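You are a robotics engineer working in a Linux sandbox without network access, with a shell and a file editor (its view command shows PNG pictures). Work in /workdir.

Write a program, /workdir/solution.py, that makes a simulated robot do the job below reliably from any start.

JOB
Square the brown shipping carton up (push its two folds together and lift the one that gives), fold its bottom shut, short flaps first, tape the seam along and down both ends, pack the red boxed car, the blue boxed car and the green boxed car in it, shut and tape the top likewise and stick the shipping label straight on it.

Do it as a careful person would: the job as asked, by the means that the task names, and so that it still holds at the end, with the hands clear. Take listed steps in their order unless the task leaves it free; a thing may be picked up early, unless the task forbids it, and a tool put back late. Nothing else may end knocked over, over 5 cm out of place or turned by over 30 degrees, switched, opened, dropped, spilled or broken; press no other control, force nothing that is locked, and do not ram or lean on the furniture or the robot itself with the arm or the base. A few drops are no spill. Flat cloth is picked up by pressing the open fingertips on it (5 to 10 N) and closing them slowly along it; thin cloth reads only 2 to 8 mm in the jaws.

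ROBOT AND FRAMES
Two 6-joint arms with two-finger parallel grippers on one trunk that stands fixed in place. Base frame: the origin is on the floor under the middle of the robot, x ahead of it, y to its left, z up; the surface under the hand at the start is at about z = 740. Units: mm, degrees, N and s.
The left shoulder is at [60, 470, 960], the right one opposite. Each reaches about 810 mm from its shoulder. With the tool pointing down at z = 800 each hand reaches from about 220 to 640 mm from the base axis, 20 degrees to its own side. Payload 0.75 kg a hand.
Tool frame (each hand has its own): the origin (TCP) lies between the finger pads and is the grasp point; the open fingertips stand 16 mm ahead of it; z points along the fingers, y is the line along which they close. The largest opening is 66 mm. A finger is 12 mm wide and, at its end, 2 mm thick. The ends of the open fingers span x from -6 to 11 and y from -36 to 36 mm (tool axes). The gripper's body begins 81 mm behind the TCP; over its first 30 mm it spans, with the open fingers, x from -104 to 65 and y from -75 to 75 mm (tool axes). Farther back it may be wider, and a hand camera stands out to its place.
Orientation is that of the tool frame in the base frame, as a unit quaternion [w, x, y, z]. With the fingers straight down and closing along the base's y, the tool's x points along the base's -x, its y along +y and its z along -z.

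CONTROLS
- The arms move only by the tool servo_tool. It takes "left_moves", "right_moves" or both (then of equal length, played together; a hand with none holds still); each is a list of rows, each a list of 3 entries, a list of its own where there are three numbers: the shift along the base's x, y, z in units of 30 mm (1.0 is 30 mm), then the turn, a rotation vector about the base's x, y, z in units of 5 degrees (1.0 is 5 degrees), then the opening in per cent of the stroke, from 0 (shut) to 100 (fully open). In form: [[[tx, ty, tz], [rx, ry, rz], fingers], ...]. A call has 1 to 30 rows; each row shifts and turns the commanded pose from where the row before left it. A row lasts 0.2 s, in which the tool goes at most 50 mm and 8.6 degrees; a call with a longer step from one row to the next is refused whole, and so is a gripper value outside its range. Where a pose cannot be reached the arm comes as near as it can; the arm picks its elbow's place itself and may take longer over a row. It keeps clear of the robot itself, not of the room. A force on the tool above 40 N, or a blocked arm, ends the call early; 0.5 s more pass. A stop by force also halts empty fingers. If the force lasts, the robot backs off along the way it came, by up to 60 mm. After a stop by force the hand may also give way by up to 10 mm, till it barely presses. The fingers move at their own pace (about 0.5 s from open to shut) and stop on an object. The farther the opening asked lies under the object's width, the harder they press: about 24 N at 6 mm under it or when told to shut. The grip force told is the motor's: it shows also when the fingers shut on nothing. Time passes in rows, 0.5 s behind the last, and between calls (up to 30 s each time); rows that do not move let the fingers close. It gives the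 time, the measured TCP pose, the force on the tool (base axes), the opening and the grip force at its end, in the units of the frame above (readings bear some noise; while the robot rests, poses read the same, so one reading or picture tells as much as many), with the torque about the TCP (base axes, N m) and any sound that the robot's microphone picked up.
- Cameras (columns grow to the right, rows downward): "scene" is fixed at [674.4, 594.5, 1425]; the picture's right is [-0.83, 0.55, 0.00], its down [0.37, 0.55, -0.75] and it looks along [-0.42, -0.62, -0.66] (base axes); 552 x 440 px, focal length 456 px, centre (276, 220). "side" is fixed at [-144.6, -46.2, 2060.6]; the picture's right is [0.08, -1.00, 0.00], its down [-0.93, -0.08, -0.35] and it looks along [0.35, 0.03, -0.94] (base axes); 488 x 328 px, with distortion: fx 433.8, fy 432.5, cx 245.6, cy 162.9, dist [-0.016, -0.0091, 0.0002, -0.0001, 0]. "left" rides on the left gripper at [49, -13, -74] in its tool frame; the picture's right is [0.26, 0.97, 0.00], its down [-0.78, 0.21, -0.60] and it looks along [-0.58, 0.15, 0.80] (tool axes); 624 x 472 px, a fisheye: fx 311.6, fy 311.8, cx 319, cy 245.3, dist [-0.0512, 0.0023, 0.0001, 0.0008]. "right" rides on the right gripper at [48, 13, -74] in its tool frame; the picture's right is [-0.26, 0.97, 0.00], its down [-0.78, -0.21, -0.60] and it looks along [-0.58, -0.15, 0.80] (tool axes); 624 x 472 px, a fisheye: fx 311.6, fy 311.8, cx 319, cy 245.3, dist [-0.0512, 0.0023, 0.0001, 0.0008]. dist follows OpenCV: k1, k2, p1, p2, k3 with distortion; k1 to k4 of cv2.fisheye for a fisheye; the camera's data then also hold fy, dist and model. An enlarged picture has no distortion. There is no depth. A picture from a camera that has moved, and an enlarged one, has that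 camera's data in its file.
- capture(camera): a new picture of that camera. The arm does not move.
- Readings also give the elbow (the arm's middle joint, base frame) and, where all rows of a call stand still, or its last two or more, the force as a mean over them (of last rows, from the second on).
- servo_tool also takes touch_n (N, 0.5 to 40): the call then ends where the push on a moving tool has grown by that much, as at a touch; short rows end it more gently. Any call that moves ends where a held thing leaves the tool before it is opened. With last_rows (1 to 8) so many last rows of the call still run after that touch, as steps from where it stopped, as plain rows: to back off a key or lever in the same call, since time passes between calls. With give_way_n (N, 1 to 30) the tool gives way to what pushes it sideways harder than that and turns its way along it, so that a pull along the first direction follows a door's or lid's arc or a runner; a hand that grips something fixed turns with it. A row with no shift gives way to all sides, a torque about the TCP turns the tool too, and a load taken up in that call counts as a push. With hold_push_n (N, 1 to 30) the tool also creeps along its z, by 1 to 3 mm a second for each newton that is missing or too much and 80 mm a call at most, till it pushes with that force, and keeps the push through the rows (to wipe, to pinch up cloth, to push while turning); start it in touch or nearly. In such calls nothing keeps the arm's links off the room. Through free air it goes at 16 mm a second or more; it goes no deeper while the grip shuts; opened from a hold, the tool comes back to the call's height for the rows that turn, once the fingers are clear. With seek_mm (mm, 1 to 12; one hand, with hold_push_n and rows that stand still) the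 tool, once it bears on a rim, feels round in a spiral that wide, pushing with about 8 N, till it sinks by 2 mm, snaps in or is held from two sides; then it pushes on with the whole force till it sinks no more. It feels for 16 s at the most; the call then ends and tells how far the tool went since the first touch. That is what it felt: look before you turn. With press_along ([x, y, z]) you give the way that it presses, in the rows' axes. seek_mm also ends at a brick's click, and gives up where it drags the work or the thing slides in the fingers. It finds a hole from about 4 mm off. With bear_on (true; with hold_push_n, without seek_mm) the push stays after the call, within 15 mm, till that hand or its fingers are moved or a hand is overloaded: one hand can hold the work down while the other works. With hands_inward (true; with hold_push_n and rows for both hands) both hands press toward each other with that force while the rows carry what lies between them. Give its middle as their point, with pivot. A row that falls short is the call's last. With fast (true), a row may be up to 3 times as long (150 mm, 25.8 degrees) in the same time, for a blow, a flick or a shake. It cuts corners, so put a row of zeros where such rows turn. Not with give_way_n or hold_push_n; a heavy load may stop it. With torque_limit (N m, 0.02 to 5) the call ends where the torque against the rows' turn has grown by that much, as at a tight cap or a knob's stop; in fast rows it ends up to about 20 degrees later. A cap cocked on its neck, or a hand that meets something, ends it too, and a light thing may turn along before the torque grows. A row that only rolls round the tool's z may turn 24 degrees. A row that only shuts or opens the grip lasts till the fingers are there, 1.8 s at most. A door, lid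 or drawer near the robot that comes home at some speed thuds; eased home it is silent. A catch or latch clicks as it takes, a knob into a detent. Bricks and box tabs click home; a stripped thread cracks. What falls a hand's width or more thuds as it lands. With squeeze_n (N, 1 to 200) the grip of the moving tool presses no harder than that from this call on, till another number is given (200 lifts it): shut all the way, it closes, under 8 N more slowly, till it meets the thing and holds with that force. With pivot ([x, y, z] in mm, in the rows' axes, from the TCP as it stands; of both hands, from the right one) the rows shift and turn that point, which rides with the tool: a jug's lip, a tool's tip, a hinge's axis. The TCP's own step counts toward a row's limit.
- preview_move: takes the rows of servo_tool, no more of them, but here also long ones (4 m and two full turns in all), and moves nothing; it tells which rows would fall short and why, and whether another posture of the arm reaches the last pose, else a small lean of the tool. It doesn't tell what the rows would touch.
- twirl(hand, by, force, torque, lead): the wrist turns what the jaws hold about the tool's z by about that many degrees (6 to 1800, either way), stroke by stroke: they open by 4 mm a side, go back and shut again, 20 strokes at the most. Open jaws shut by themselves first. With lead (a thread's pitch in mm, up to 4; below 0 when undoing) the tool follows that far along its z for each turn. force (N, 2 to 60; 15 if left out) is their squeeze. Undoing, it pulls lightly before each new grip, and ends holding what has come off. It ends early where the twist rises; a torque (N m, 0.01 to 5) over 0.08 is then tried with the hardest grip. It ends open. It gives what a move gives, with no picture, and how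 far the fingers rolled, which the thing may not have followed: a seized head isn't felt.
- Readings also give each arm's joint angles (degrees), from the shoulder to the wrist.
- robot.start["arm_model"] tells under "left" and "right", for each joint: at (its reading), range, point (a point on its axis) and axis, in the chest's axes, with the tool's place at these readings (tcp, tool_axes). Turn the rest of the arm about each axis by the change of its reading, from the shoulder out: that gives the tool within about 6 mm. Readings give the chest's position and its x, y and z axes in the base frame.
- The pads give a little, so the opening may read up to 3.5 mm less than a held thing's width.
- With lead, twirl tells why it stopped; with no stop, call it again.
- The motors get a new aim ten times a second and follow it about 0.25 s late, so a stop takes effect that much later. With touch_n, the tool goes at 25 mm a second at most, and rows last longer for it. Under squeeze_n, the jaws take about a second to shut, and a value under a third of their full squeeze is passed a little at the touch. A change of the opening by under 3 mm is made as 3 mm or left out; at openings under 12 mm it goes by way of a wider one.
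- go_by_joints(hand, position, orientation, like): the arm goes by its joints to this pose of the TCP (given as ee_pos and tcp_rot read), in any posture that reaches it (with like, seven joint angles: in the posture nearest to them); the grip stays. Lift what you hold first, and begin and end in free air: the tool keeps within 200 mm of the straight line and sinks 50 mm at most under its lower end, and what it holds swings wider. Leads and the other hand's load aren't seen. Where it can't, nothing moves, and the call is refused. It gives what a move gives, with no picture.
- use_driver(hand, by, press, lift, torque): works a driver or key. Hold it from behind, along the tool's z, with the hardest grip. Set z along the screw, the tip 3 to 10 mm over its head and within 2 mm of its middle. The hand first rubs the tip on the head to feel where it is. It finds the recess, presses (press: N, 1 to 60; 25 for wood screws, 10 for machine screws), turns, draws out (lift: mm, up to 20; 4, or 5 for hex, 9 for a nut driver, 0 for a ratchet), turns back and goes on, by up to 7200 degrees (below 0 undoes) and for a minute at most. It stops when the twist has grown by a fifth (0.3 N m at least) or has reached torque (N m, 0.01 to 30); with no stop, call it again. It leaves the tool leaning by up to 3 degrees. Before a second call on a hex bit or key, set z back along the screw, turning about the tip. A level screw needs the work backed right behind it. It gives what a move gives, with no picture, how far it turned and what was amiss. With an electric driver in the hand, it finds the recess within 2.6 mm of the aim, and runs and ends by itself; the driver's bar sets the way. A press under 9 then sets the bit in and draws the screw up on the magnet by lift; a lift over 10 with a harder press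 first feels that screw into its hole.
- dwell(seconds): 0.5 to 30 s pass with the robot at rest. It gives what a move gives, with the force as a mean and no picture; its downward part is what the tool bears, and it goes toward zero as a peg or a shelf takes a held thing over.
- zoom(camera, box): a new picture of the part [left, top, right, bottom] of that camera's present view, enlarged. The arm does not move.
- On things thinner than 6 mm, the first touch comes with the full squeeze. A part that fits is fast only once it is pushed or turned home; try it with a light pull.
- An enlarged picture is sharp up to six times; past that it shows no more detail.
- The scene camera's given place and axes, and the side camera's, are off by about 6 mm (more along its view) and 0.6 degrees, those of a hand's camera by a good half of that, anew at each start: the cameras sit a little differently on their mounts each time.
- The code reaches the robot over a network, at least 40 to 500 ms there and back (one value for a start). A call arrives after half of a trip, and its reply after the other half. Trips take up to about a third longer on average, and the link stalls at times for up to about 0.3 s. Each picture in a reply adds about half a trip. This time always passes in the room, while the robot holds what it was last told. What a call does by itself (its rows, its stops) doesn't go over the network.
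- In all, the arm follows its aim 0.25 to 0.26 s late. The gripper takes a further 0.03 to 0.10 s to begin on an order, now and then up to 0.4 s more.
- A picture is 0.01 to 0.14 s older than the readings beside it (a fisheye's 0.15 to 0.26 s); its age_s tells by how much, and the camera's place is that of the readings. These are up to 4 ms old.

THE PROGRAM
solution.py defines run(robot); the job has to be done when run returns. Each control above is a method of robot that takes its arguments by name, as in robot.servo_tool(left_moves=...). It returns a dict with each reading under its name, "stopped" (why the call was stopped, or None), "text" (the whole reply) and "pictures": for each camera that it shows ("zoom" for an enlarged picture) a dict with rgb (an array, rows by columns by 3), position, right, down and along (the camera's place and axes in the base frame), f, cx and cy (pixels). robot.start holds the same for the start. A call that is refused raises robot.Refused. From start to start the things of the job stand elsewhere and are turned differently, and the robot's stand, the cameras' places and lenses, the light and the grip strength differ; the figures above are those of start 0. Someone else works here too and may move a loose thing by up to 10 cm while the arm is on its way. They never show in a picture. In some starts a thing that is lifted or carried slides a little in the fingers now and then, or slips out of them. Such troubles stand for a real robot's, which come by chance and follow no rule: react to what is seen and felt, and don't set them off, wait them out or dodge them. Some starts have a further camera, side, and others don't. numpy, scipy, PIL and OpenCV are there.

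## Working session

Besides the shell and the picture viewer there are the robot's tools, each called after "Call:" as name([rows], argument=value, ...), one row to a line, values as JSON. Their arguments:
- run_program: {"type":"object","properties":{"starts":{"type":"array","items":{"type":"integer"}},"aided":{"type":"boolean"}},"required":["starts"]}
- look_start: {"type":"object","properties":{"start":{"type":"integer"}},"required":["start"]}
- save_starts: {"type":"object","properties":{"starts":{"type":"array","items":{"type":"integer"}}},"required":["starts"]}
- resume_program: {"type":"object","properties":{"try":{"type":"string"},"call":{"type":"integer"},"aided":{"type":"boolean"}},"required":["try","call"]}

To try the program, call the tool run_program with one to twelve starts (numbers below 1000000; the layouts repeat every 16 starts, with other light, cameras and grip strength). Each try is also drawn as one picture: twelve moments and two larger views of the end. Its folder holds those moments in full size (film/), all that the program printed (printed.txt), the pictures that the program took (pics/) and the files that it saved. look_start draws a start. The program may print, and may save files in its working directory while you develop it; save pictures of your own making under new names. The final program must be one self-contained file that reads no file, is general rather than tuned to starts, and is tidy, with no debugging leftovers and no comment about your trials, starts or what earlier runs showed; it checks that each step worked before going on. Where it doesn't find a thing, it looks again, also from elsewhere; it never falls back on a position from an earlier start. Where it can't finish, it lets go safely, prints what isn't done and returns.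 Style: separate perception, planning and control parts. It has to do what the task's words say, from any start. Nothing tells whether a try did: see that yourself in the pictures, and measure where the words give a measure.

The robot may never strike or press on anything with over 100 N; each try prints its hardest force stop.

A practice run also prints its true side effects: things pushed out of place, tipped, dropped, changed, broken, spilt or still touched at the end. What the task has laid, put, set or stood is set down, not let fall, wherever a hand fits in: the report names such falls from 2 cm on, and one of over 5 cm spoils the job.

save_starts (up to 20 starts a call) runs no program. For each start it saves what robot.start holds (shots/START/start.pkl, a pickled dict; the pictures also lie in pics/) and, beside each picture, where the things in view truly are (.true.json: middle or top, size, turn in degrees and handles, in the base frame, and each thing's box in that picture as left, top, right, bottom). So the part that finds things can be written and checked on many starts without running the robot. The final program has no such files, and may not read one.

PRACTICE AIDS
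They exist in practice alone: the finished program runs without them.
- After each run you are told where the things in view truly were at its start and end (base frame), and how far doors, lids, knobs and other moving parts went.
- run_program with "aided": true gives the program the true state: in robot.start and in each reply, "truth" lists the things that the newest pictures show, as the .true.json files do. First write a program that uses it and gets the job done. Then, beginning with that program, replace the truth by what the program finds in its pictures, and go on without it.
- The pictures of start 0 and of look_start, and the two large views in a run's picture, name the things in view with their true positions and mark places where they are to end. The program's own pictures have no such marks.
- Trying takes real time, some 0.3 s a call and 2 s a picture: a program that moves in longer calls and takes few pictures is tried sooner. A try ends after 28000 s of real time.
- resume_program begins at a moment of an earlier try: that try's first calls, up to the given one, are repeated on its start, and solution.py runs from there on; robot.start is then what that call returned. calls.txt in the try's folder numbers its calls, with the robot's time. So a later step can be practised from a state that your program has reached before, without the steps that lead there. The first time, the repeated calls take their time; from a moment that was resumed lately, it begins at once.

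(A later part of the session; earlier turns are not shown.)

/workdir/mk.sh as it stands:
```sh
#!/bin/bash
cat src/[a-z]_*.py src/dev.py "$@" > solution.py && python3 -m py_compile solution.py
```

```bash
cd /workdir && wc -l src/*.py && cat x.sh && ls runs | tail -20
```

```text
   247 src/a_geom.py
    80 src/b_cam.py
   208 src/c_perc.py
   269 src/d_shape.py
   179 src/dev.py
   158 src/f_space.py
    61 src/g_post.py
   468 src/h_plan.py
   328 src/k_ctrl.py
   208 src/m_look.py
   715 src/p_job.py
  2921 total
#!/bin/bash
# x.sh first last [ck] [python line] : build solution.py for a dev run
if [ -n "$3" ]; then ck=",ck='$3'"; fi
printf "%s\ndef run(robot): dev_run(robot,$1,$2$ck)\n" "$4" > /tmp/extra.py; ./mk.sh /tmp/extra.py
096_start7
097_start7
098_start7
099_start7
100_start3
101_start3
102_start3
103_start7
104_start12
105_start12
106_start12
107_start32
107_start33
107_start34
107_start35
107_start36
107_start37
108_start33
109_start33
110_start33
```

```bash
cd /workdir && grep -n "def \|^class " src/p_job.py | head -120
```

```text
18:class Job:
19:    def __init__(self, robot):
29:    def stages(self):
46:    def attempt(self, act, tries=3):
56:    def achieve(self, act, done, failure):
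69:    def get_clear(self):
78:    def carton_room(self, carton, *rims):
81:    def best_drag(self, start, goal, spots):
85:    def dragging(self, start, goal, spots):
91:    def at_carton(self, plan, grips, nose=TIP_MIDDLE):
109:    def best_grip(self, name, place, grips, opening):
113:    def reach_for(self, name, grips, opening):
136:    def lift(self, name):
141:    def set_down(self, name, place, opening):
152:    def let_go(self):
162:    def make_room(self):
170:        def rate(stand):
188:    def square_up(self):
210:    def rate_standing(self, tube, rim):
216:    def best_standing(self, tube):
222:    def best_raising(self, tube, place=None):
224:        def rate(way):
232:    def rate_opening(self, flat, angle, place, standing):
237:    def drag_flat_carton(self):
243:        def flat_at(middle):
246:        def rate(middle):
265:    def push_folds(self):
294:    def stand_up(self):
310:    def bend_square(self):
328:    def best_pinch(self, carton, goal):
331:    def station_carton(self, places, rate_work):
336:        def rate(rim):
344:        def best_place():
348:        def slide(goal):
369:    def fold_short_flaps(self):
372:        def fold():
383:    def fold_long_flaps(self):
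386:        def rate(rim):
395:        def fold():
414:    def tape_bottom(self):
418:    def tape_top(self):
423:    def return_gun(self):
429:    def lay_gun_down(self, place):
433:    def best_home(self, carton):
444:    def tape(self):
445:        def lay():
452:    def hold_gun(self, held):
456:    def take_gun(self):
468:    def run_tape(self):
476:        def roll(strokes, left=None):
508:    def turn_over(self):
514:        def rate(way):
520:        def roll(goal, *press):
525:        def spread():
541:    def pack(self, name):
551:    def take_car(self, name, grips):
564:    def shift_car(self, name):
568:        def rate(place):
578:    def pack_car(self, name):
581:        def rate(rim):
592:    def stow_car(self, name, number, held, size):
596:        def check_hold():
614:    def best_labelling(self, rim):
616:        def rate(way):
622:    def place_shut_carton(self):
626:        def rate(rim):
636:        def drag(goal):
649:    def stick_label(self):
673:    def take_label(self):
702:def run(robot):
```

```bash
cd /workdir && cat src/p_job.py | sed -n 1,420p
```

```text
# ---------------------------------------------------------------- the job

BOTH_HANDS = {"left": 50, "right": 50}
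# Two fingertips on one side and one on the other all bear, however the hands are aligned.
THREE_POINTS = {"left": 42, "right": 12}
DRAGGING_HANDS = {"left": 14, "right": 14}
HOOKING = 56
LONG_FLAP_HANDS = {"right": 0, "left": 50}
FOLDING_STATIONS = stations((380, 405, 355, 430), (10, -25, 40, -60), (-108, -96, -120), RIM_ON_FLAPS)
RAISING_STATIONS = stations((380, 355, 405, 330), (10, -25, 45, -60), (-92, -80, -104), RIM_ON_FLAPS)
PACKING_STATIONS = (stations((405, 430, 380), (10, 40, -20), (-115, -125), RIM_ON_BOTTOM)
                    + stations((370, 340, 400), (10, 40, -20), (10, 0), RIM_ON_BOTTOM))
TAPING_STATIONS = stations((360, 345, 375, 330, 390), (-35, -55, -15, 5), (-24, -30, -18), RIM_ON_FLAPS)


class Job:
    def __init__(self, robot):
        self.rig = Rig(robot)
        self.watch = Watch(self.rig)
        self.grips = {}
        self.carried = {}
        self.held = None
        self.gun_home = self.gun_stand = None
        self.gun_is_home = True
        self.drags, self.springback = 0, SPRINGBACK

    def stages(self):
        return [("finding the things", self.watch.survey),
                ("making room", self.make_room),
                ("squaring the carton up", self.square_up),
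                ("folding the bottom's short flaps", self.fold_short_flaps),
                ("folding the bottom's long flaps", self.fold_long_flaps),
                ("taping the bottom", self.tape_bottom),
                ("turning the carton over", self.turn_over),
                *[(f"packing the {name}", partial(self.pack, name)) for name in CARS],
                ("folding the top's short flaps", self.fold_short_flaps),
                ("folding the top's long flaps", self.fold_long_flaps),
                ("taping the top", self.tape_top),
                ("sticking the label on", self.stick_label),
                ("putting the gun back", self.return_gun)]

    # ------------------------------------------------------------ what the stages share

    def attempt(self, act, tries=3):
        """Act, and after trouble get clear and act again."""
        for left in reversed(range(tries)):
            try:
                return act()
            except Trouble:
                if not left:
                    raise
                self.get_clear()

    def achieve(self, act, done, failure):
        """Work on the carton and look at it, till it is as wanted."""
        for _ in range(3):
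            try:
                act()
            except Trouble as trouble:
                failure = str(trouble)
                self.get_clear()
            self.watch.see_carton()
            if done(self.watch.carton):
                return
        raise Trouble(failure)

    def get_clear(self):
        """Open the empty hands, note what has been lost, and draw back."""
        for side, arm in self.rig.arms.items():
            if len(arm.burden) and arm.opening < arm.grip + 2:
                arm.hold()
            if not len(arm.burden) and arm.grip < max(10, arm.opening - 2):
                self.rig.grip(side, arm.opening + 25)
        self.rig.back_off(*SIDES)

    def carton_room(self, carton, *rims):
        return self.rig.clearance([carton_box(carton._replace(rim=rim)) for rim in rims], ("carton",))

    def best_drag(self, start, goal, spots):
        return choose([((spot, lean), abs(lean - 20) / 5) for spot in spots for lean in (20, 10, 32, 45)],
                      lambda way: self.rig.ease(dragging_steps(start, goal, *way), DRAGGING_HANDS, ("carton", "table")))

    def dragging(self, start, goal, spots):
        way, _ = self.best_drag(start, goal, spots)
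        if way is None:
            raise Trouble("it is out of reach")
        return dragging_steps(start, goal, *way)

    def at_carton(self, plan, grips, nose=TIP_MIDDLE):
        """Bring the hands to the start of the steps that plan gives, and see that the carton is still there."""
        rig, watch = self.rig, self.watch
        for side in grips:
            if not len(rig.arms[side].burden):
                rig.arms[side].nose = nose
        for _ in range(3):
            steps = plan(watch.carton)
            rig.begin(steps, grips, ("carton", "table"))
            views = [rig.look(side) for side in grips if not len(rig.arms[side].burden)]
            if watch.carton_stayed(views or watch.look_from("right", watch.carton.rim.p, 360, 45, toward=-90)):
                return steps
            if not watch.carton_moved():
                break
        steps = plan(watch.carton)
        rig.begin(steps, grips, ("carton", "table"))
        return steps

    def best_grip(self, name, place, grips, opening):
        side = THINGS[name].side
        return choose(grips, lambda grip: self.rig.ease(taking_steps(side, place, grip), {side: opening}, (name, "table")))

    def reach_for(self, name, grips, opening):
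        """Put the fingers round a thing, by the best of the grips."""
        rig, watch, side = self.rig, self.watch, THINGS[name].side
        rig.arms[side].hold()
        before = None
        for _ in range(4):
            place = watch.places[name]
            grip, _ = self.best_grip(name, place, grips, opening)
            if grip is None:
                raise Trouble(f"the {name} is out of reach")
            rig.begin(taking_steps(side, place, grip), {side: opening}, (name, "table"))
            if watch.stayed(name) or before and within(place, before, 5, 3):
                steps = taking_steps(side, watch.places[name], grip)
                rig.perform(steps[:1])
                rig.settle(side, within=1)
                rig.perform(steps[1:2], lag=12)
                rig.settle(side)
                self.grips[name] = grip
                return
            before = place
            watch.find(name)
        raise Trouble(f"the {name} does not stay put")

    def lift(self, name):
        self.watch.forget(name)
        self.carried[THINGS[name].side] = name
        self.rig.perform(taking_steps(THINGS[name].side, self.watch.places[name], self.grips[name])[2:])

    def set_down(self, name, place, opening):
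        rig, side = self.rig, THINGS[name].side
        arm, steps = rig.arms[side], setting_steps(side, place, self.grips[name])
        rig.begin(steps, {side: arm.grip}, ("table",), pace=0.7)
        arm.nose = TIP_MIDDLE
        rig.perform([steps[1]._replace(pushes={side: -3 * EZ})])
        arm.hold()
        rig.move(grips={side: opening}, pushes={side: np.zeros(3)}, rest=2)
        self.watch.note(name, place)
        rig.perform(steps[:1])

    def let_go(self):
        """Put back what the hands hold, and take them clear."""
        self.get_clear()
        for side, name in self.carried.items():
            if len(self.rig.arms[side].burden):
                self.set_down(name, self.watch.places[name], GUN_OPENING if name == "gun" else STROKE)
        self.rig.park(*SIDES)

    # ------------------------------------------------------------ squaring

    def make_room(self):
        """Lay the gun aside if it is where the carton will be worked on."""
        rig, watch = self.rig, self.watch
        for name in CARS:
            watch.find(name)
        watch.find("feeder")
        work = Carton(TAPING_STATIONS[0][0], RIM_ON_FLAPS, np.zeros(4))

        def rate(stand):
            yield 2 * rig.clearance(gun_boxes(stand).values(), ("gun", "carton")) - 10
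            yield 2 * rig.clearance(gun_boxes(stand).values(), ("gun", "robot", "feeder")) - 10
            yield min(np.linalg.norm(stand.at(x, 0, 0)[:2] - work.rim.p[:2]) for x in (-157, 0, 150)) - 170
            room = Room("right", rig.right.errors, hand_balls("right", GUN_OPENING),
                        {**rig.room("right", ("gun", "table")).boxes, "work": carton_box(work)})
            yield room.best_posture(track(taking_steps("right", stand, GUN_GRIPS[0][0]), "right"), rig.right.posture)[1]

        self.gun_home = watch.find("gun")
        stands = [(stand, cost + 10) for stand, cost in stations(
            range(260, 500, 35), range(-440, -290, 35), range(-170, 11, 20), 0, self.gun_home)
            if stand.at(GUN_BALLS[:, :3])[:, 1].min() > -480]
        stand, _ = choose(stands + [(self.gun_home, 0)], rate)
        if stand not in (None, self.gun_home):
            self.gun_stand = stand
            self.attempt(self.take_gun)
            self.lay_gun_down(stand)

    def square_up(self):
        """Open the flat carton, stand it up and bend it square; each look tells what is still to do."""
        watch = self.watch
        for _ in range(14):
            tube = watch.carton
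            try:
                if tube.rim.z[2] > 0.9:
                    self.bend_square()
                elif tube.skew < 55 and self.best_raising(tube)[1] > 0:
                    self.stand_up()
                elif tube.skew < 81 or not self.drag_flat_carton():
                    self.push_folds()
            except Trouble:
                self.get_clear()
            watch.see_carton()
            if watch.carton.rim.z[2] > 0.9 and abs(watch.carton.skew) < 5:
                watch.square = True
                return
            if tube.rim.z[2] > 0.9 and abs(watch.carton.skew) < 20:
                self.springback += watch.carton.skew * np.sign(tube.skew)
        raise Trouble("it does not stand square")

    def rate_standing(self, tube, rim):
        standing = tube._replace(rim=rim)
        yield self.carton_room(standing._replace(skew=SPRINGBACK), rim)
        yield from self.rig.ease(sum(bending_steps(standing, SPRINGBACK), []), BOTH_HANDS)
        yield 6 + min(self.rig.ease(short_flap_steps(rim)[0], BOTH_HANDS))

    def best_standing(self, tube):
        """Where the lying carton is best stood up."""
        middle = lowest_wall(tube) @ FLAT_TO_MIDDLE
        return choose([(rim, cost + abs(rim.p[1] - middle.p[1]) / 40) for rim, cost in RAISING_STATIONS],
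                      partial(self.rate_standing, tube))[0]

    def best_raising(self, tube, place=None):
        """The place, the hand, and its dip and slant for standing the lying carton up."""
        def rate(way):
            yield room
            yield from self.rig.ease(sum(raising_steps(tube, *way), []), {way[1]: HOOKING})

        place = place or self.best_standing(tube) or RAISING_STATIONS[0][0]
        room = 12 + self.carton_room(tube, tipped(tube, 32).rim)
        return choose([((place, *way), cost) for way, cost in RAISINGS], rate)

    def rate_opening(self, flat, angle, place, standing):
        steps = feeling_steps(flat) + sum(opening_steps(flat, angle, place), [])
        yield from self.rig.ease(steps, THREE_POINTS, ("carton", "table"))
        yield self.best_raising(lying_tube(place, 90 - SPRINGBACK), standing)[1]

    def drag_flat_carton(self):
        """Drag the flat carton to where it is best opened and stood up; false if it lies well already."""
        rig, watch = self.rig, self.watch
        here = lowest_wall(watch.carton) @ FLAT_TO_MIDDLE
        standing = self.best_standing(lying_tube(lowest_wall(watch.carton), 90 - SPRINGBACK))

        def flat_at(middle):
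            return lying_tube(middle @ FLAT_TO_MIDDLE.inv(), FLAT_ANGLE)

        def rate(middle):
            flat = middle @ FLAT_TO_MIDDLE.inv()
            if middle is not here:
                yield 8 + self.carton_room(watch.carton, *[flat_at(frame).rim for frame in between(here, middle, 5)[1:]])
            yield from self.rate_opening(flat, FLAT_ANGLE, flat, standing)
            if middle is not here:
                yield self.best_drag(here, middle, FLAT_SPOTS)[1]

        places = stations(range(385, 480, 22), range(-110, 101, 30), range(-106, -73, 8), here.p[2] - TABLE, here)
        goal, _ = choose([(place, 6 + 6 * self.drags + cost / 2) for place, cost in places] + [(here, 0)], rate, 14)
        if goal in (None, here):
            return False
        self.drags += 1
        steps = self.at_carton(lambda tube: self.dragging(lowest_wall(tube) @ FLAT_TO_MIDDLE, goal, FLAT_SPOTS),
                               DRAGGING_HANDS, BACK_EDGE)
        watch.expect(flat_at(goal))
        rig.perform(steps, lag=40)
        return True

    def push_folds(self):
        """Push the lying carton's folds together and lift the one that gives; it springs back to half open."""
        rig, watch = self.rig, self.watch
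        steps = self.at_carton(lambda tube: feeling_steps(lowest_wall(tube)), THREE_POINTS, CAMERA_EDGE)
        flat, angle = lowest_wall(watch.carton), 90 - watch.carton.skew
        standing = self.best_standing(lying_tube(flat, 90 - SPRINGBACK))
        places = stations((410, 440), (0, 50, 100), (-92, -82), 0, flat)
        place, _ = choose([(place, 10 + cost) for place, cost in places] + [(flat, 0)],
                          lambda place: self.rate_opening(flat, angle, place, standing), 8)
        if place is None:
            raise Trouble("it is out of reach")
        rig.perform(steps[:2])
        rig.settle(*SIDES, within=1)
        rig.perform(steps[2:])
        lifts = {side: -arm.lag()[2] for side, arm in rig.arms.items()}
        if max(lifts.values()) > 6.5:
            raise Trouble("a hand came down on it")
        giving, opening = (lifted(steps, lifts) for steps in opening_steps(flat, angle, place))
        rig.perform(giving[:1])
        rig.settle(*SIDES, within=0.6)
        rig.perform(giving[1:], lag=22)
        if (rig.left.lag() - rig.right.lag()) @ unit(rig.right.tip - rig.left.tip) > 9:
            rig.perform(giving[::-1])
            raise Trouble("its folds do not give")
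        watch.expect(lying_tube(place, 90 - SPRINGBACK))
        rig.perform(opening[:4])
        rig.dwell(30)
        rig.perform(opening[4:])

    def stand_up(self):
        rig, watch = self.rig, self.watch
        way, _ = self.best_raising(watch.carton)
        place, side, *_ = way
        self.at_carton(lambda tube: sum(raising_steps(tube, *way), []), {side: HOOKING})
        hooking, carrying = raising_steps(watch.carton, *way)
        rig.perform(hooking, lag=12)
        rig.arms[side].grip = 0
        rig.perform(carrying[:1])
        if not 0.5 < rig.grip(side, 0) < 8:
            raise Trouble("the flap is not between the fingers")
        watch.expect(watch.carton._replace(rim=place))
        rig.perform(carrying[1:-1])
        rig.grip(side, 40)
        rig.perform(carrying[-1:])

    def bend_square(self):
        rig, watch = self.rig, self.watch
        past = np.clip(self.springback, 25, 56)
        self.station_carton(RAISING_STATIONS, lambda rim: self.rate_standing(watch.carton, rim))
        self.at_carton(lambda tube: sum(bending_steps(tube, past), []), BOTH_HANDS)
        round_flaps, bending, away = bending_steps(watch.carton, past)
        rig.perform(round_flaps[:2], lag=12)
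        rig.left.grip = rig.right.grip = 0
        rig.perform(round_flaps[2:])
        if not all(0.5 < rig.grip(side, 0) < 8 for side in SIDES):
            raise Trouble("a flap is not between the fingers")
        watch.expect(watch.carton._replace(skew=0.0))
        rig.perform(bending)
        rig.left.grip = rig.right.grip = 36
        rig.perform(away)

    # ------------------------------------------------------------ folding

    def best_pinch(self, carton, goal):
        return choose(FLAP_PINCHES, lambda pinch: self.rig.ease(sliding_steps(carton, goal, *pinch), {"right": 45}))

    def station_carton(self, places, rate_work):
        """Slide the carton to the place where the next work is easiest, unless it stands well already."""
        rig, watch = self.rig, self.watch
        watch.carton = facing(watch.carton, heading(-60))

        def rate(rim):
            carton = watch.carton
            if rim is not carton.rim:
                yield 8 + self.carton_room(carton, *between(carton.rim, rim, 5)[1:])
            yield from rate_work(rim)
            if rim is not carton.rim:
                yield self.best_pinch(carton, rim)[1]

        def best_place():
            lowered = [(Pose(vec(*rim.p[:2], watch.carton.rim.p[2]), rim.R), cost + 9) for rim, cost in places]
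            return choose(lowered + [(watch.carton.rim, 0)], rate)[0]

        def slide(goal):
            steps = self.at_carton(
                lambda carton: sliding_steps(carton, goal, *self.best_pinch(carton, goal)[0]), {"right": 45})
            rig.perform(steps[1:2])
            if rig.grip("right", 0) < 0.5:
                raise Trouble("the flap is not between the fingers")
            watch.expect(watch.carton._replace(rim=goal))
            rig.perform(steps[2:-1])
            rig.settle("right", within=2)
            rig.grip("right", 40)
            rig.perform(steps[-1:])

        for _ in range(3):
            place = best_place()
            if place is None:
                raise Trouble("there is no room for it")
            if place is watch.carton.rim:
                return
            rig.park("left")
            self.achieve(partial(slide, place), lambda carton: within(carton.rim, place, 40, 15), "it does not slide")

    def fold_short_flaps(self):
        rig, watch = self.rig, self.watch

        def fold():
            steps = self.at_carton(lambda carton: short_flap_steps(carton.rim, min(0, *carton.flaps[::2]))[0], BOTH_HANDS)
            rig.perform(steps[:-1])
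            rig.perform(steps[-1:], lag=14)
            rig.dwell(10)
            rig.perform(short_flap_steps(watch.carton.rim)[1])
            watch.expect(with_flaps(watch.carton, False, 80))

        self.station_carton(FOLDING_STATIONS, lambda rim: rig.ease(short_flap_steps(rim)[0], BOTH_HANDS))
        self.achieve(fold, lambda carton: min(carton.flaps[::2]) > 75, "a short flap stays up")

    def fold_long_flaps(self):
        rig, watch = self.rig, self.watch

        def rate(rim):
            with_gun = np.concatenate([hand_balls("right", 22), placed(HANGING_GUN, GUN_BALLS)])
            stroke = track(gun_steps(rim, HANGING_GUN, WHOLE_STROKE), "right")
            yield rig.best_posture("right", stroke, ("carton", "gun"), with_gun)[1]
            yield from rig.ease(sum(long_flap_steps(rim, -20)[:2], []), LONG_FLAP_HANDS)
            room = Room("right", rig.right.errors, hand_balls("right", GUN_OPENING),
                        {"carton": carton_box(watch.carton._replace(rim=rim, flaps=np.full(4, 50)))})
            yield room.best_posture(track(taking_steps("right", watch.places["gun"], GUN_GRIPS[0][0]), "right"), rig.right.posture)[1]

        def fold():
            rig.perform(self.at_carton(
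                lambda carton: sum(long_flap_steps(carton.rim, min(0, *carton.flaps[1::2]))[:2], []), LONG_FLAP_HANDS)[:7])
            rim = watch.carton.rim
            for _ in range(9):
                rig.dwell(6)
                if (rig.right.lag() - rig.left.lag()) @ rim.y < -3:
                    break
            _, shut, away = long_flap_steps(rim)
            rig.perform(shut, lag=20)
            rig.dwell(8)
            rig.perform(away)
            watch.expect(with_flaps(watch.carton, True, 53))

        self.station_carton(TAPING_STATIONS, rate)
        self.achieve(fold, lambda carton: min(carton.flaps[1::2]) > 35, "a long flap stays up")

    # ------------------------------------------------------------ taping

    def tape_bottom(self):
        self.tape()
        self.lay_gun_down(self.gun_stand or self.gun_home)

    def tape_top(self):
        self.tape()
        home, room = self.best_home(self.watch.carton)
```

```bash
cd /workdir && cat src/p_job.py | sed -n 420,720p
```

```text
        home, room = self.best_home(self.watch.carton)
        self.lay_gun_down(home if room > 6 else self.gun_stand or self.gun_home)

    def return_gun(self):
        if not self.gun_is_home:
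            self.attempt(self.take_gun)
            self.lay_gun_down(self.best_home(self.watch.carton)[0] or self.gun_home)
        self.rig.park(*SIDES)

    def lay_gun_down(self, place):
        self.set_down("gun", place, GUN_OPENING)
        self.gun_is_home = place is not self.gun_stand

    def best_home(self, carton):
        """The place, within a hand's breadth of where the gun lay at first, at which it is easiest to set down."""
        rig, home = self.rig, self.gun_home
        room = Room("right", rig.right.errors, hand_balls("right", GUN_OPENING),
                    {**rig.room("right", ("table",)).boxes, "carton": carton_box(carton)})
        places = [(home.shifted(shift * heading(way)).turned(EZ, swing), shift / 4 + abs(swing) / 3)
                  for shift, way in [(0, 0)] + list(product((15, 30), range(0, 360, 60))) for swing in (0, -9, 9, -18, 18)]
        return choose(places, lambda place: [
            room.best_posture(track(setting_steps("right", place, self.grips["gun"]), "right"), rig.right.posture)[1],
            2 * room.block_gaps(placed(place, GUN_BALLS)).min()])

    def tape(self):
        def lay():
            if not len(self.rig.right.burden):
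                self.attempt(self.take_gun)
            self.run_tape()

        self.achieve(lay, lambda carton: min(carton.flaps[1::2]) > 80 and self.watch.taped(), "the tape does not hold")

    def hold_gun(self, held):
        self.held = held
        self.rig.right.hold(placed(held, GUN_BALLS), (0.25, held.at(10, 10, 25)), held.at(ROLLER))

    def take_gun(self):
        self.reach_for("gun", GUN_GRIPS, GUN_OPENING)
        if self.gun_is_home:
            self.gun_home, self.gun_is_home = self.watch.places["gun"], False
        if not 17 < self.rig.grip("right", 0) < 36:
            raise Trouble("the gun's handle is not between the fingers")
        self.hold_gun(HANGING_GUN)
        self.lift("gun")
        if not 17 < self.rig.right.opening < 27:
            self.set_down("gun", self.watch.places["gun"], GUN_OPENING)
            raise Trouble("the gun sits askew between the fingers")

    def run_tape(self):
        """Lay one strip: up the far end, along the seam and down the near end, the left hand holding the flaps."""
        rig, watch = self.rig, self.watch
        self.at_carton(lambda carton: one_hand("left", [over_both_flaps(carton.rim, h) for h in (65, 3)]), {"left": 54})
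        rim = watch.carton.rim
        rig.perform(one_hand("left", [over_both_flaps(rim, 3)], -19 * EZ, 30))
        watch.expect(with_flaps(watch.carton, True, 90))

        def roll(strokes, left=None):
            rig.perform(gun_steps(rim, self.held, strokes, left), lag=38)

        rig.begin(gun_steps(rim, self.held, WHOLE_STROKE), {"right": 0}, pace=0.7)
        held = watch.in_hand("right", GUN, self.held, PINCH, (3, 0, 4, 0, 6, 2), [rig.look(side) for side in SIDES])
        self.hold_gun(held or self.held)
        roll(BEFORE_WALL[:1])
        rig.settle("right")
        rig.sounds = ""
        roll(BEFORE_WALL[1:])
        roll(UP_WALL[:-1], 2 * rim.x - 22 * EZ)
        roll(UP_WALL[-1:], -19 * EZ)
        if "rip" not in rig.sounds:
            raise Trouble("the tape does not catch")
        swung = np.degrees((rim.local(rig.right.tip)[0] - ON_WALL) / np.linalg.norm((ROLLER - PINCH)[:2]))
        self.hold_gun(self.held @ Pose(PINCH, rot_z(-swung)) @ Pose(-PINCH))
        roll(ONTO_TOP)

        rig.perform(one_hand("left", [rig.left.aim.advanced(-60)], np.zeros(3), 120))
        rig.begin(one_hand("left", [behind_the_gun(rim, 60).shifted(50 * rim.y), behind_the_gun(rim, 3)]), {"left": 0})
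        roll(ALONG_TOP)
        rig.perform(one_hand("left", [behind_the_gun(rim, 30)], speed=100))
        rig.settle("left")
        rig.perform(one_hand("left", [behind_the_gun(rim, 3)], -16 * EZ, 30))
        roll(TO_THE_EDGE, -19 * EZ)
        roll(DOWN_WALL, -2 * rim.x - 22 * EZ)
        roll(TEAR_OFF, -19 * EZ)
        rig.perform(one_hand("left", [rig.left.aim.advanced(-60)], np.zeros(3), 120))
        rig.begin(one_hand("right", [(watch.places["gun"] @ GUN_GRIP).shifted(0, 0, 190)]), {"right": 0}, pace=0.7)

    # ------------------------------------------------------------ turning over

    def turn_over(self):
        rig, watch = self.rig, self.watch
        rim = watch.carton.rim
        body = set_on_table(Pose(rim.p, rim.R @ rot_y(180)))
        watch.know(open_carton(body))

        def rate(way):
            (lying, *first), (upright, *second) = turning_over(body, *way)
            yield 8 + self.carton_room(watch.carton, lying @ BODY_TO_RIM, upright @ BODY_TO_RIM)
            yield from rig.ease(quarter_turn(body, lying, *first), THREE_POINTS)
            yield from rig.ease(quarter_turn(lying, upright, *second), THREE_POINTS)

        def roll(goal, *press):
            steps = self.at_carton(lambda carton: quarter_turn(carton.rim @ BODY_TO_RIM.inv(), goal, *press), THREE_POINTS)
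            watch.expect(open_carton(goal))
            rig.perform(steps)

        def spread():
            rig.perform(self.at_carton(lambda carton: spreading_steps(carton.rim), BOTH_HANDS, BACK_EDGE))
            watch.expect(with_flaps(watch.carton, True, -20))

        way, _ = choose([((station, sense), cost) for sense in (1, -1)
                         for station, cost in stations((385, 365, 405), (-15, -45, 15), (-8, -20, 6), 0)], rate)
        if way is None:
            raise Trouble("there is no room for it")
        for goal, *press in turning_over(body, *way):
            self.achieve(partial(roll, goal, *press), lambda carton: carton.rim.z @ goal.z > 0.9, "it does not roll")
        watch.carton = facing(watch.carton, heading(-60))
        self.achieve(spread, lambda carton: max(carton.flaps[1::2]) < -8, "its flaps do not spread")
        rig.park("right")

    # ------------------------------------------------------------ packing

    def pack(self, name):
        for _ in range(5):
            try:
                self.pack_car(name)
            except Trouble:
                self.let_go()
            if self.watch.in_carton(name):
                return
        raise Trouble("it does not get into the carton")

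    def take_car(self, name, grips):
        """Pick a car up; returns its frame in the tool's, and its size as it lies."""
        rig, arm = self.rig, self.rig.left
        self.reach_for(name, grips, STROKE)
        width = rig.grip("left", 34)
        if not 38 < width < 55:
            raise Trouble(f"the {name} is not between the fingers")
        size = CAR if width > 46 else CAR[[0, 2, 1]]
        held = self.grips[name].level.inv() @ Pose((0, 0, (size[2] - CAR[2]) / 2))
        arm.hold(Box(held, size).balls(), (0.06, held.p))
        self.lift(name)
        return held, size

    def shift_car(self, name):
        """Move a car to where the hand can take it as it must for packing."""
        rig, here = self.rig, self.watch.places[name]

        def rate(place):
            yield rig.clearance([Box(place, CAR)], ()) - 12
            yield from rig.ease(setting_steps("left", place, self.grips[name]), {"left": STROKE}, ("table",))
            yield self.best_grip(name, place, PACKING_GRIPS, STROKE)[1]

        self.take_car(name, SHIFTING_GRIPS)
        places = stations(range(300, 580, 45), range(190, 430, 45), yaw_of(here.x) + np.arange(-90, 91, 30),
                          CAR[2] / 2, here)
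        self.set_down(name, choose([(place, cost / 3) for place, cost in places], rate)[0] or here, STROKE)

    def pack_car(self, name):
        rig, watch, number = self.rig, self.watch, list(CARS).index(name)

        def rate(rim):
            for later in range(number, 3):
                yield from rig.ease(packing_steps(watch.carton._replace(rim=rim), CAR, later, PACKING_GRIPS[0][0].level.inv()),
                                    {"left": STROKE}, ("carton", "table"))

        self.station_carton(PACKING_STATIONS, rate)
        rig.park("right")
        if self.best_grip(name, watch.find(name), PACKING_GRIPS, STROKE)[1] < 3:
            self.shift_car(name)
        self.stow_car(name, number, *self.take_car(name, PACKING_GRIPS))

    def stow_car(self, name, number, held, size):
        rig, watch, arm = self.rig, self.watch, self.rig.left
        inward = held @ Pose(R=rot_z(0 if held.x[0] > 0 else 180))

        def check_hold():
            seen = watch.in_hand("left", car_shape(CARS[name], size), inward, inward.local(vec(0, 0, 6)),
                                 (4, 0, 3, 0, 12, 0), [rig.look("left")])
            if seen is None or not within(seen, inward, 12, 8):
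                raise Trouble(f"the {name} slips in the fingers")

        check_hold()
        steps = self.at_carton(lambda carton: packing_steps(carton, size, number, inward), {"left": arm.grip})
        rig.perform(steps[1:2])
        rig.settle("left")
        check_hold()
        rig.perform(steps[2:], lag=20)
        arm.hold()
        rig.grip("left", STROKE if number < 2 else arm.opening + 7)
        rig.perform(one_hand("left", [arm.aim.advanced(-25), steps[0].hands["left"]], speed=90))

    # ------------------------------------------------------------ the label

    def best_labelling(self, rim):
        """The hand's slant and the side of its camera with which the label is best taken and laid."""
        def rate(way):
            yield from self.rig.ease(laying_steps(label_seat(rim), label_hand(0, *way).inv()), {"right": 14})
            yield self.best_grip("feeder", self.watch.places["feeder"], label_grips(*way), 22)[1]

        return choose([((slant, camera), abs(slant) / 8) for slant in range(-12, 43, 6) for camera in (1, -1)], rate)

    def place_shut_carton(self):
        """Drag the carton to where it can be labelled and is clear of the gun's place, unless it stands so."""
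        rig, watch = self.rig, self.watch

        def rate(rim):
            here = watch.carton.rim
            if rim is not here:
                yield 8 + self.carton_room(watch.carton, *between(here, rim, 4)[1:])
            if not self.gun_is_home:
                yield self.best_home(watch.carton._replace(rim=rim))[1]
            yield self.best_labelling(rim)[1]
            if rim is not here:
                yield self.best_drag(here, rim, TOP_SPOTS)[1]

        def drag(goal):
            steps = self.at_carton(lambda carton: self.dragging(carton.rim.advanced(2), goal.advanced(2), TOP_SPOTS),
                                   DRAGGING_HANDS, BACK_EDGE)
            watch.expect(watch.carton._replace(rim=goal))
            rig.perform(steps, lag=40)

        for _ in range(3):
            places = stations((360, 330, 400), (60, 20, 100, 140), (-55, -40, -70), RIM_ON_BOTTOM)
            goal, _ = choose([(rim, cost + 12) for rim, cost in places] + [(watch.carton.rim, 0)], rate)
            if goal in (None, watch.carton.rim):
                return
            self.achieve(partial(drag, goal), lambda carton: True, "it does not slide")

    def stick_label(self):
        rig, watch = self.rig, self.watch
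        self.place_shut_carton()
        held = self.attempt(self.take_label)
        rim = watch.carton.rim
        seat = label_seat(rim)
        laying = laying_steps(seat, held)
        rig.perform(laying[:2])
        rig.settle("right", within=1)
        rig.perform(laying[2:])
        rig.right.hold()

        rig.begin(one_hand("left", [on_label(rim, DABS[0], 50), on_label(rim, DABS[-1], 0)]), {"left": 44})
        rig.perform(dabbing_steps(rim, DABS[0])[:-1])
        rig.grip("right", 14)
        rig.perform(leaving_steps(seat, laying[-1].hands["right"]))
        rig.park("right")
        rig.perform(dabbing_steps(rim, DABS[0])[-1:] + [step for along in DABS[1:] for step in dabbing_steps(rim, along)])
        rig.perform(one_hand("left", [on_label(rim, DABS[-1], 70)]))
        straight = watch.label_lies(seat)
        rig.park("left")
        if not straight:
            raise Trouble("it is not seen to lie straight")

    def take_label(self):
        """Bring the label from the feeder to above its seat; returns its frame in the tool's."""
        rig, watch = self.rig, self.watch
        way, _ = self.best_labelling(watch.carton.rim)
        if way is None:
            raise Trouble("it is out of reach")
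        held = label_hand(0, *way).inv()
        if not len(rig.right.burden):
            rig.park("left")
            watch.find("feeder")
            self.reach_for("feeder", label_grips(*way), 22)
            rig.grip("right", 0)
            rig.perform([taking_steps("right", watch.places["feeder"], self.grips["feeder"])[2]._replace(speed=40)])
            rig.right.hold(placed(held, LABEL_BALLS))
        for _ in range(3):
            seat = label_seat(watch.carton.rim)
            rig.begin(laying_steps(seat, held), {"right": 0}, pace=0.6)
            views = watch.look_from("left", seat.at(0, 0, 30), 270, 65)
            seen = watch.in_hand("right", LABEL, drooping(held), LABEL_PINCH, (3, 3, 0, 6, 0, 3), views)
            if watch.carton_stayed(views) or not watch.carton_moved():
                break
        if seen is None:
            rig.right.hold()
            raise Trouble("it is not between the fingers")
        slip = held.inv() @ seen
        twist = yaw_of(slip.x)
        return held @ Pose(slip.at(LABEL_PINCH), rot_z(twist * ramp(abs(twist), 3, 9))) @ Pose(-LABEL_PINCH)


def run(robot):
    job = Job(robot)
    stages = job.stages()
    for number, (name, stage) in enumerate(stages):
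        try:
            stage()
        except (Trouble, robot.Refused) as trouble:
            print(f"Gave up {name}: {trouble}. Not done: " + "; ".join(name for name, _ in stages[number:]))
            try:
                job.let_go()
            except (Trouble, robot.Refused) as further:
                print(f"The hands are not clear: {further}")
            return
    print("The carton is packed, taped and labelled.")
```

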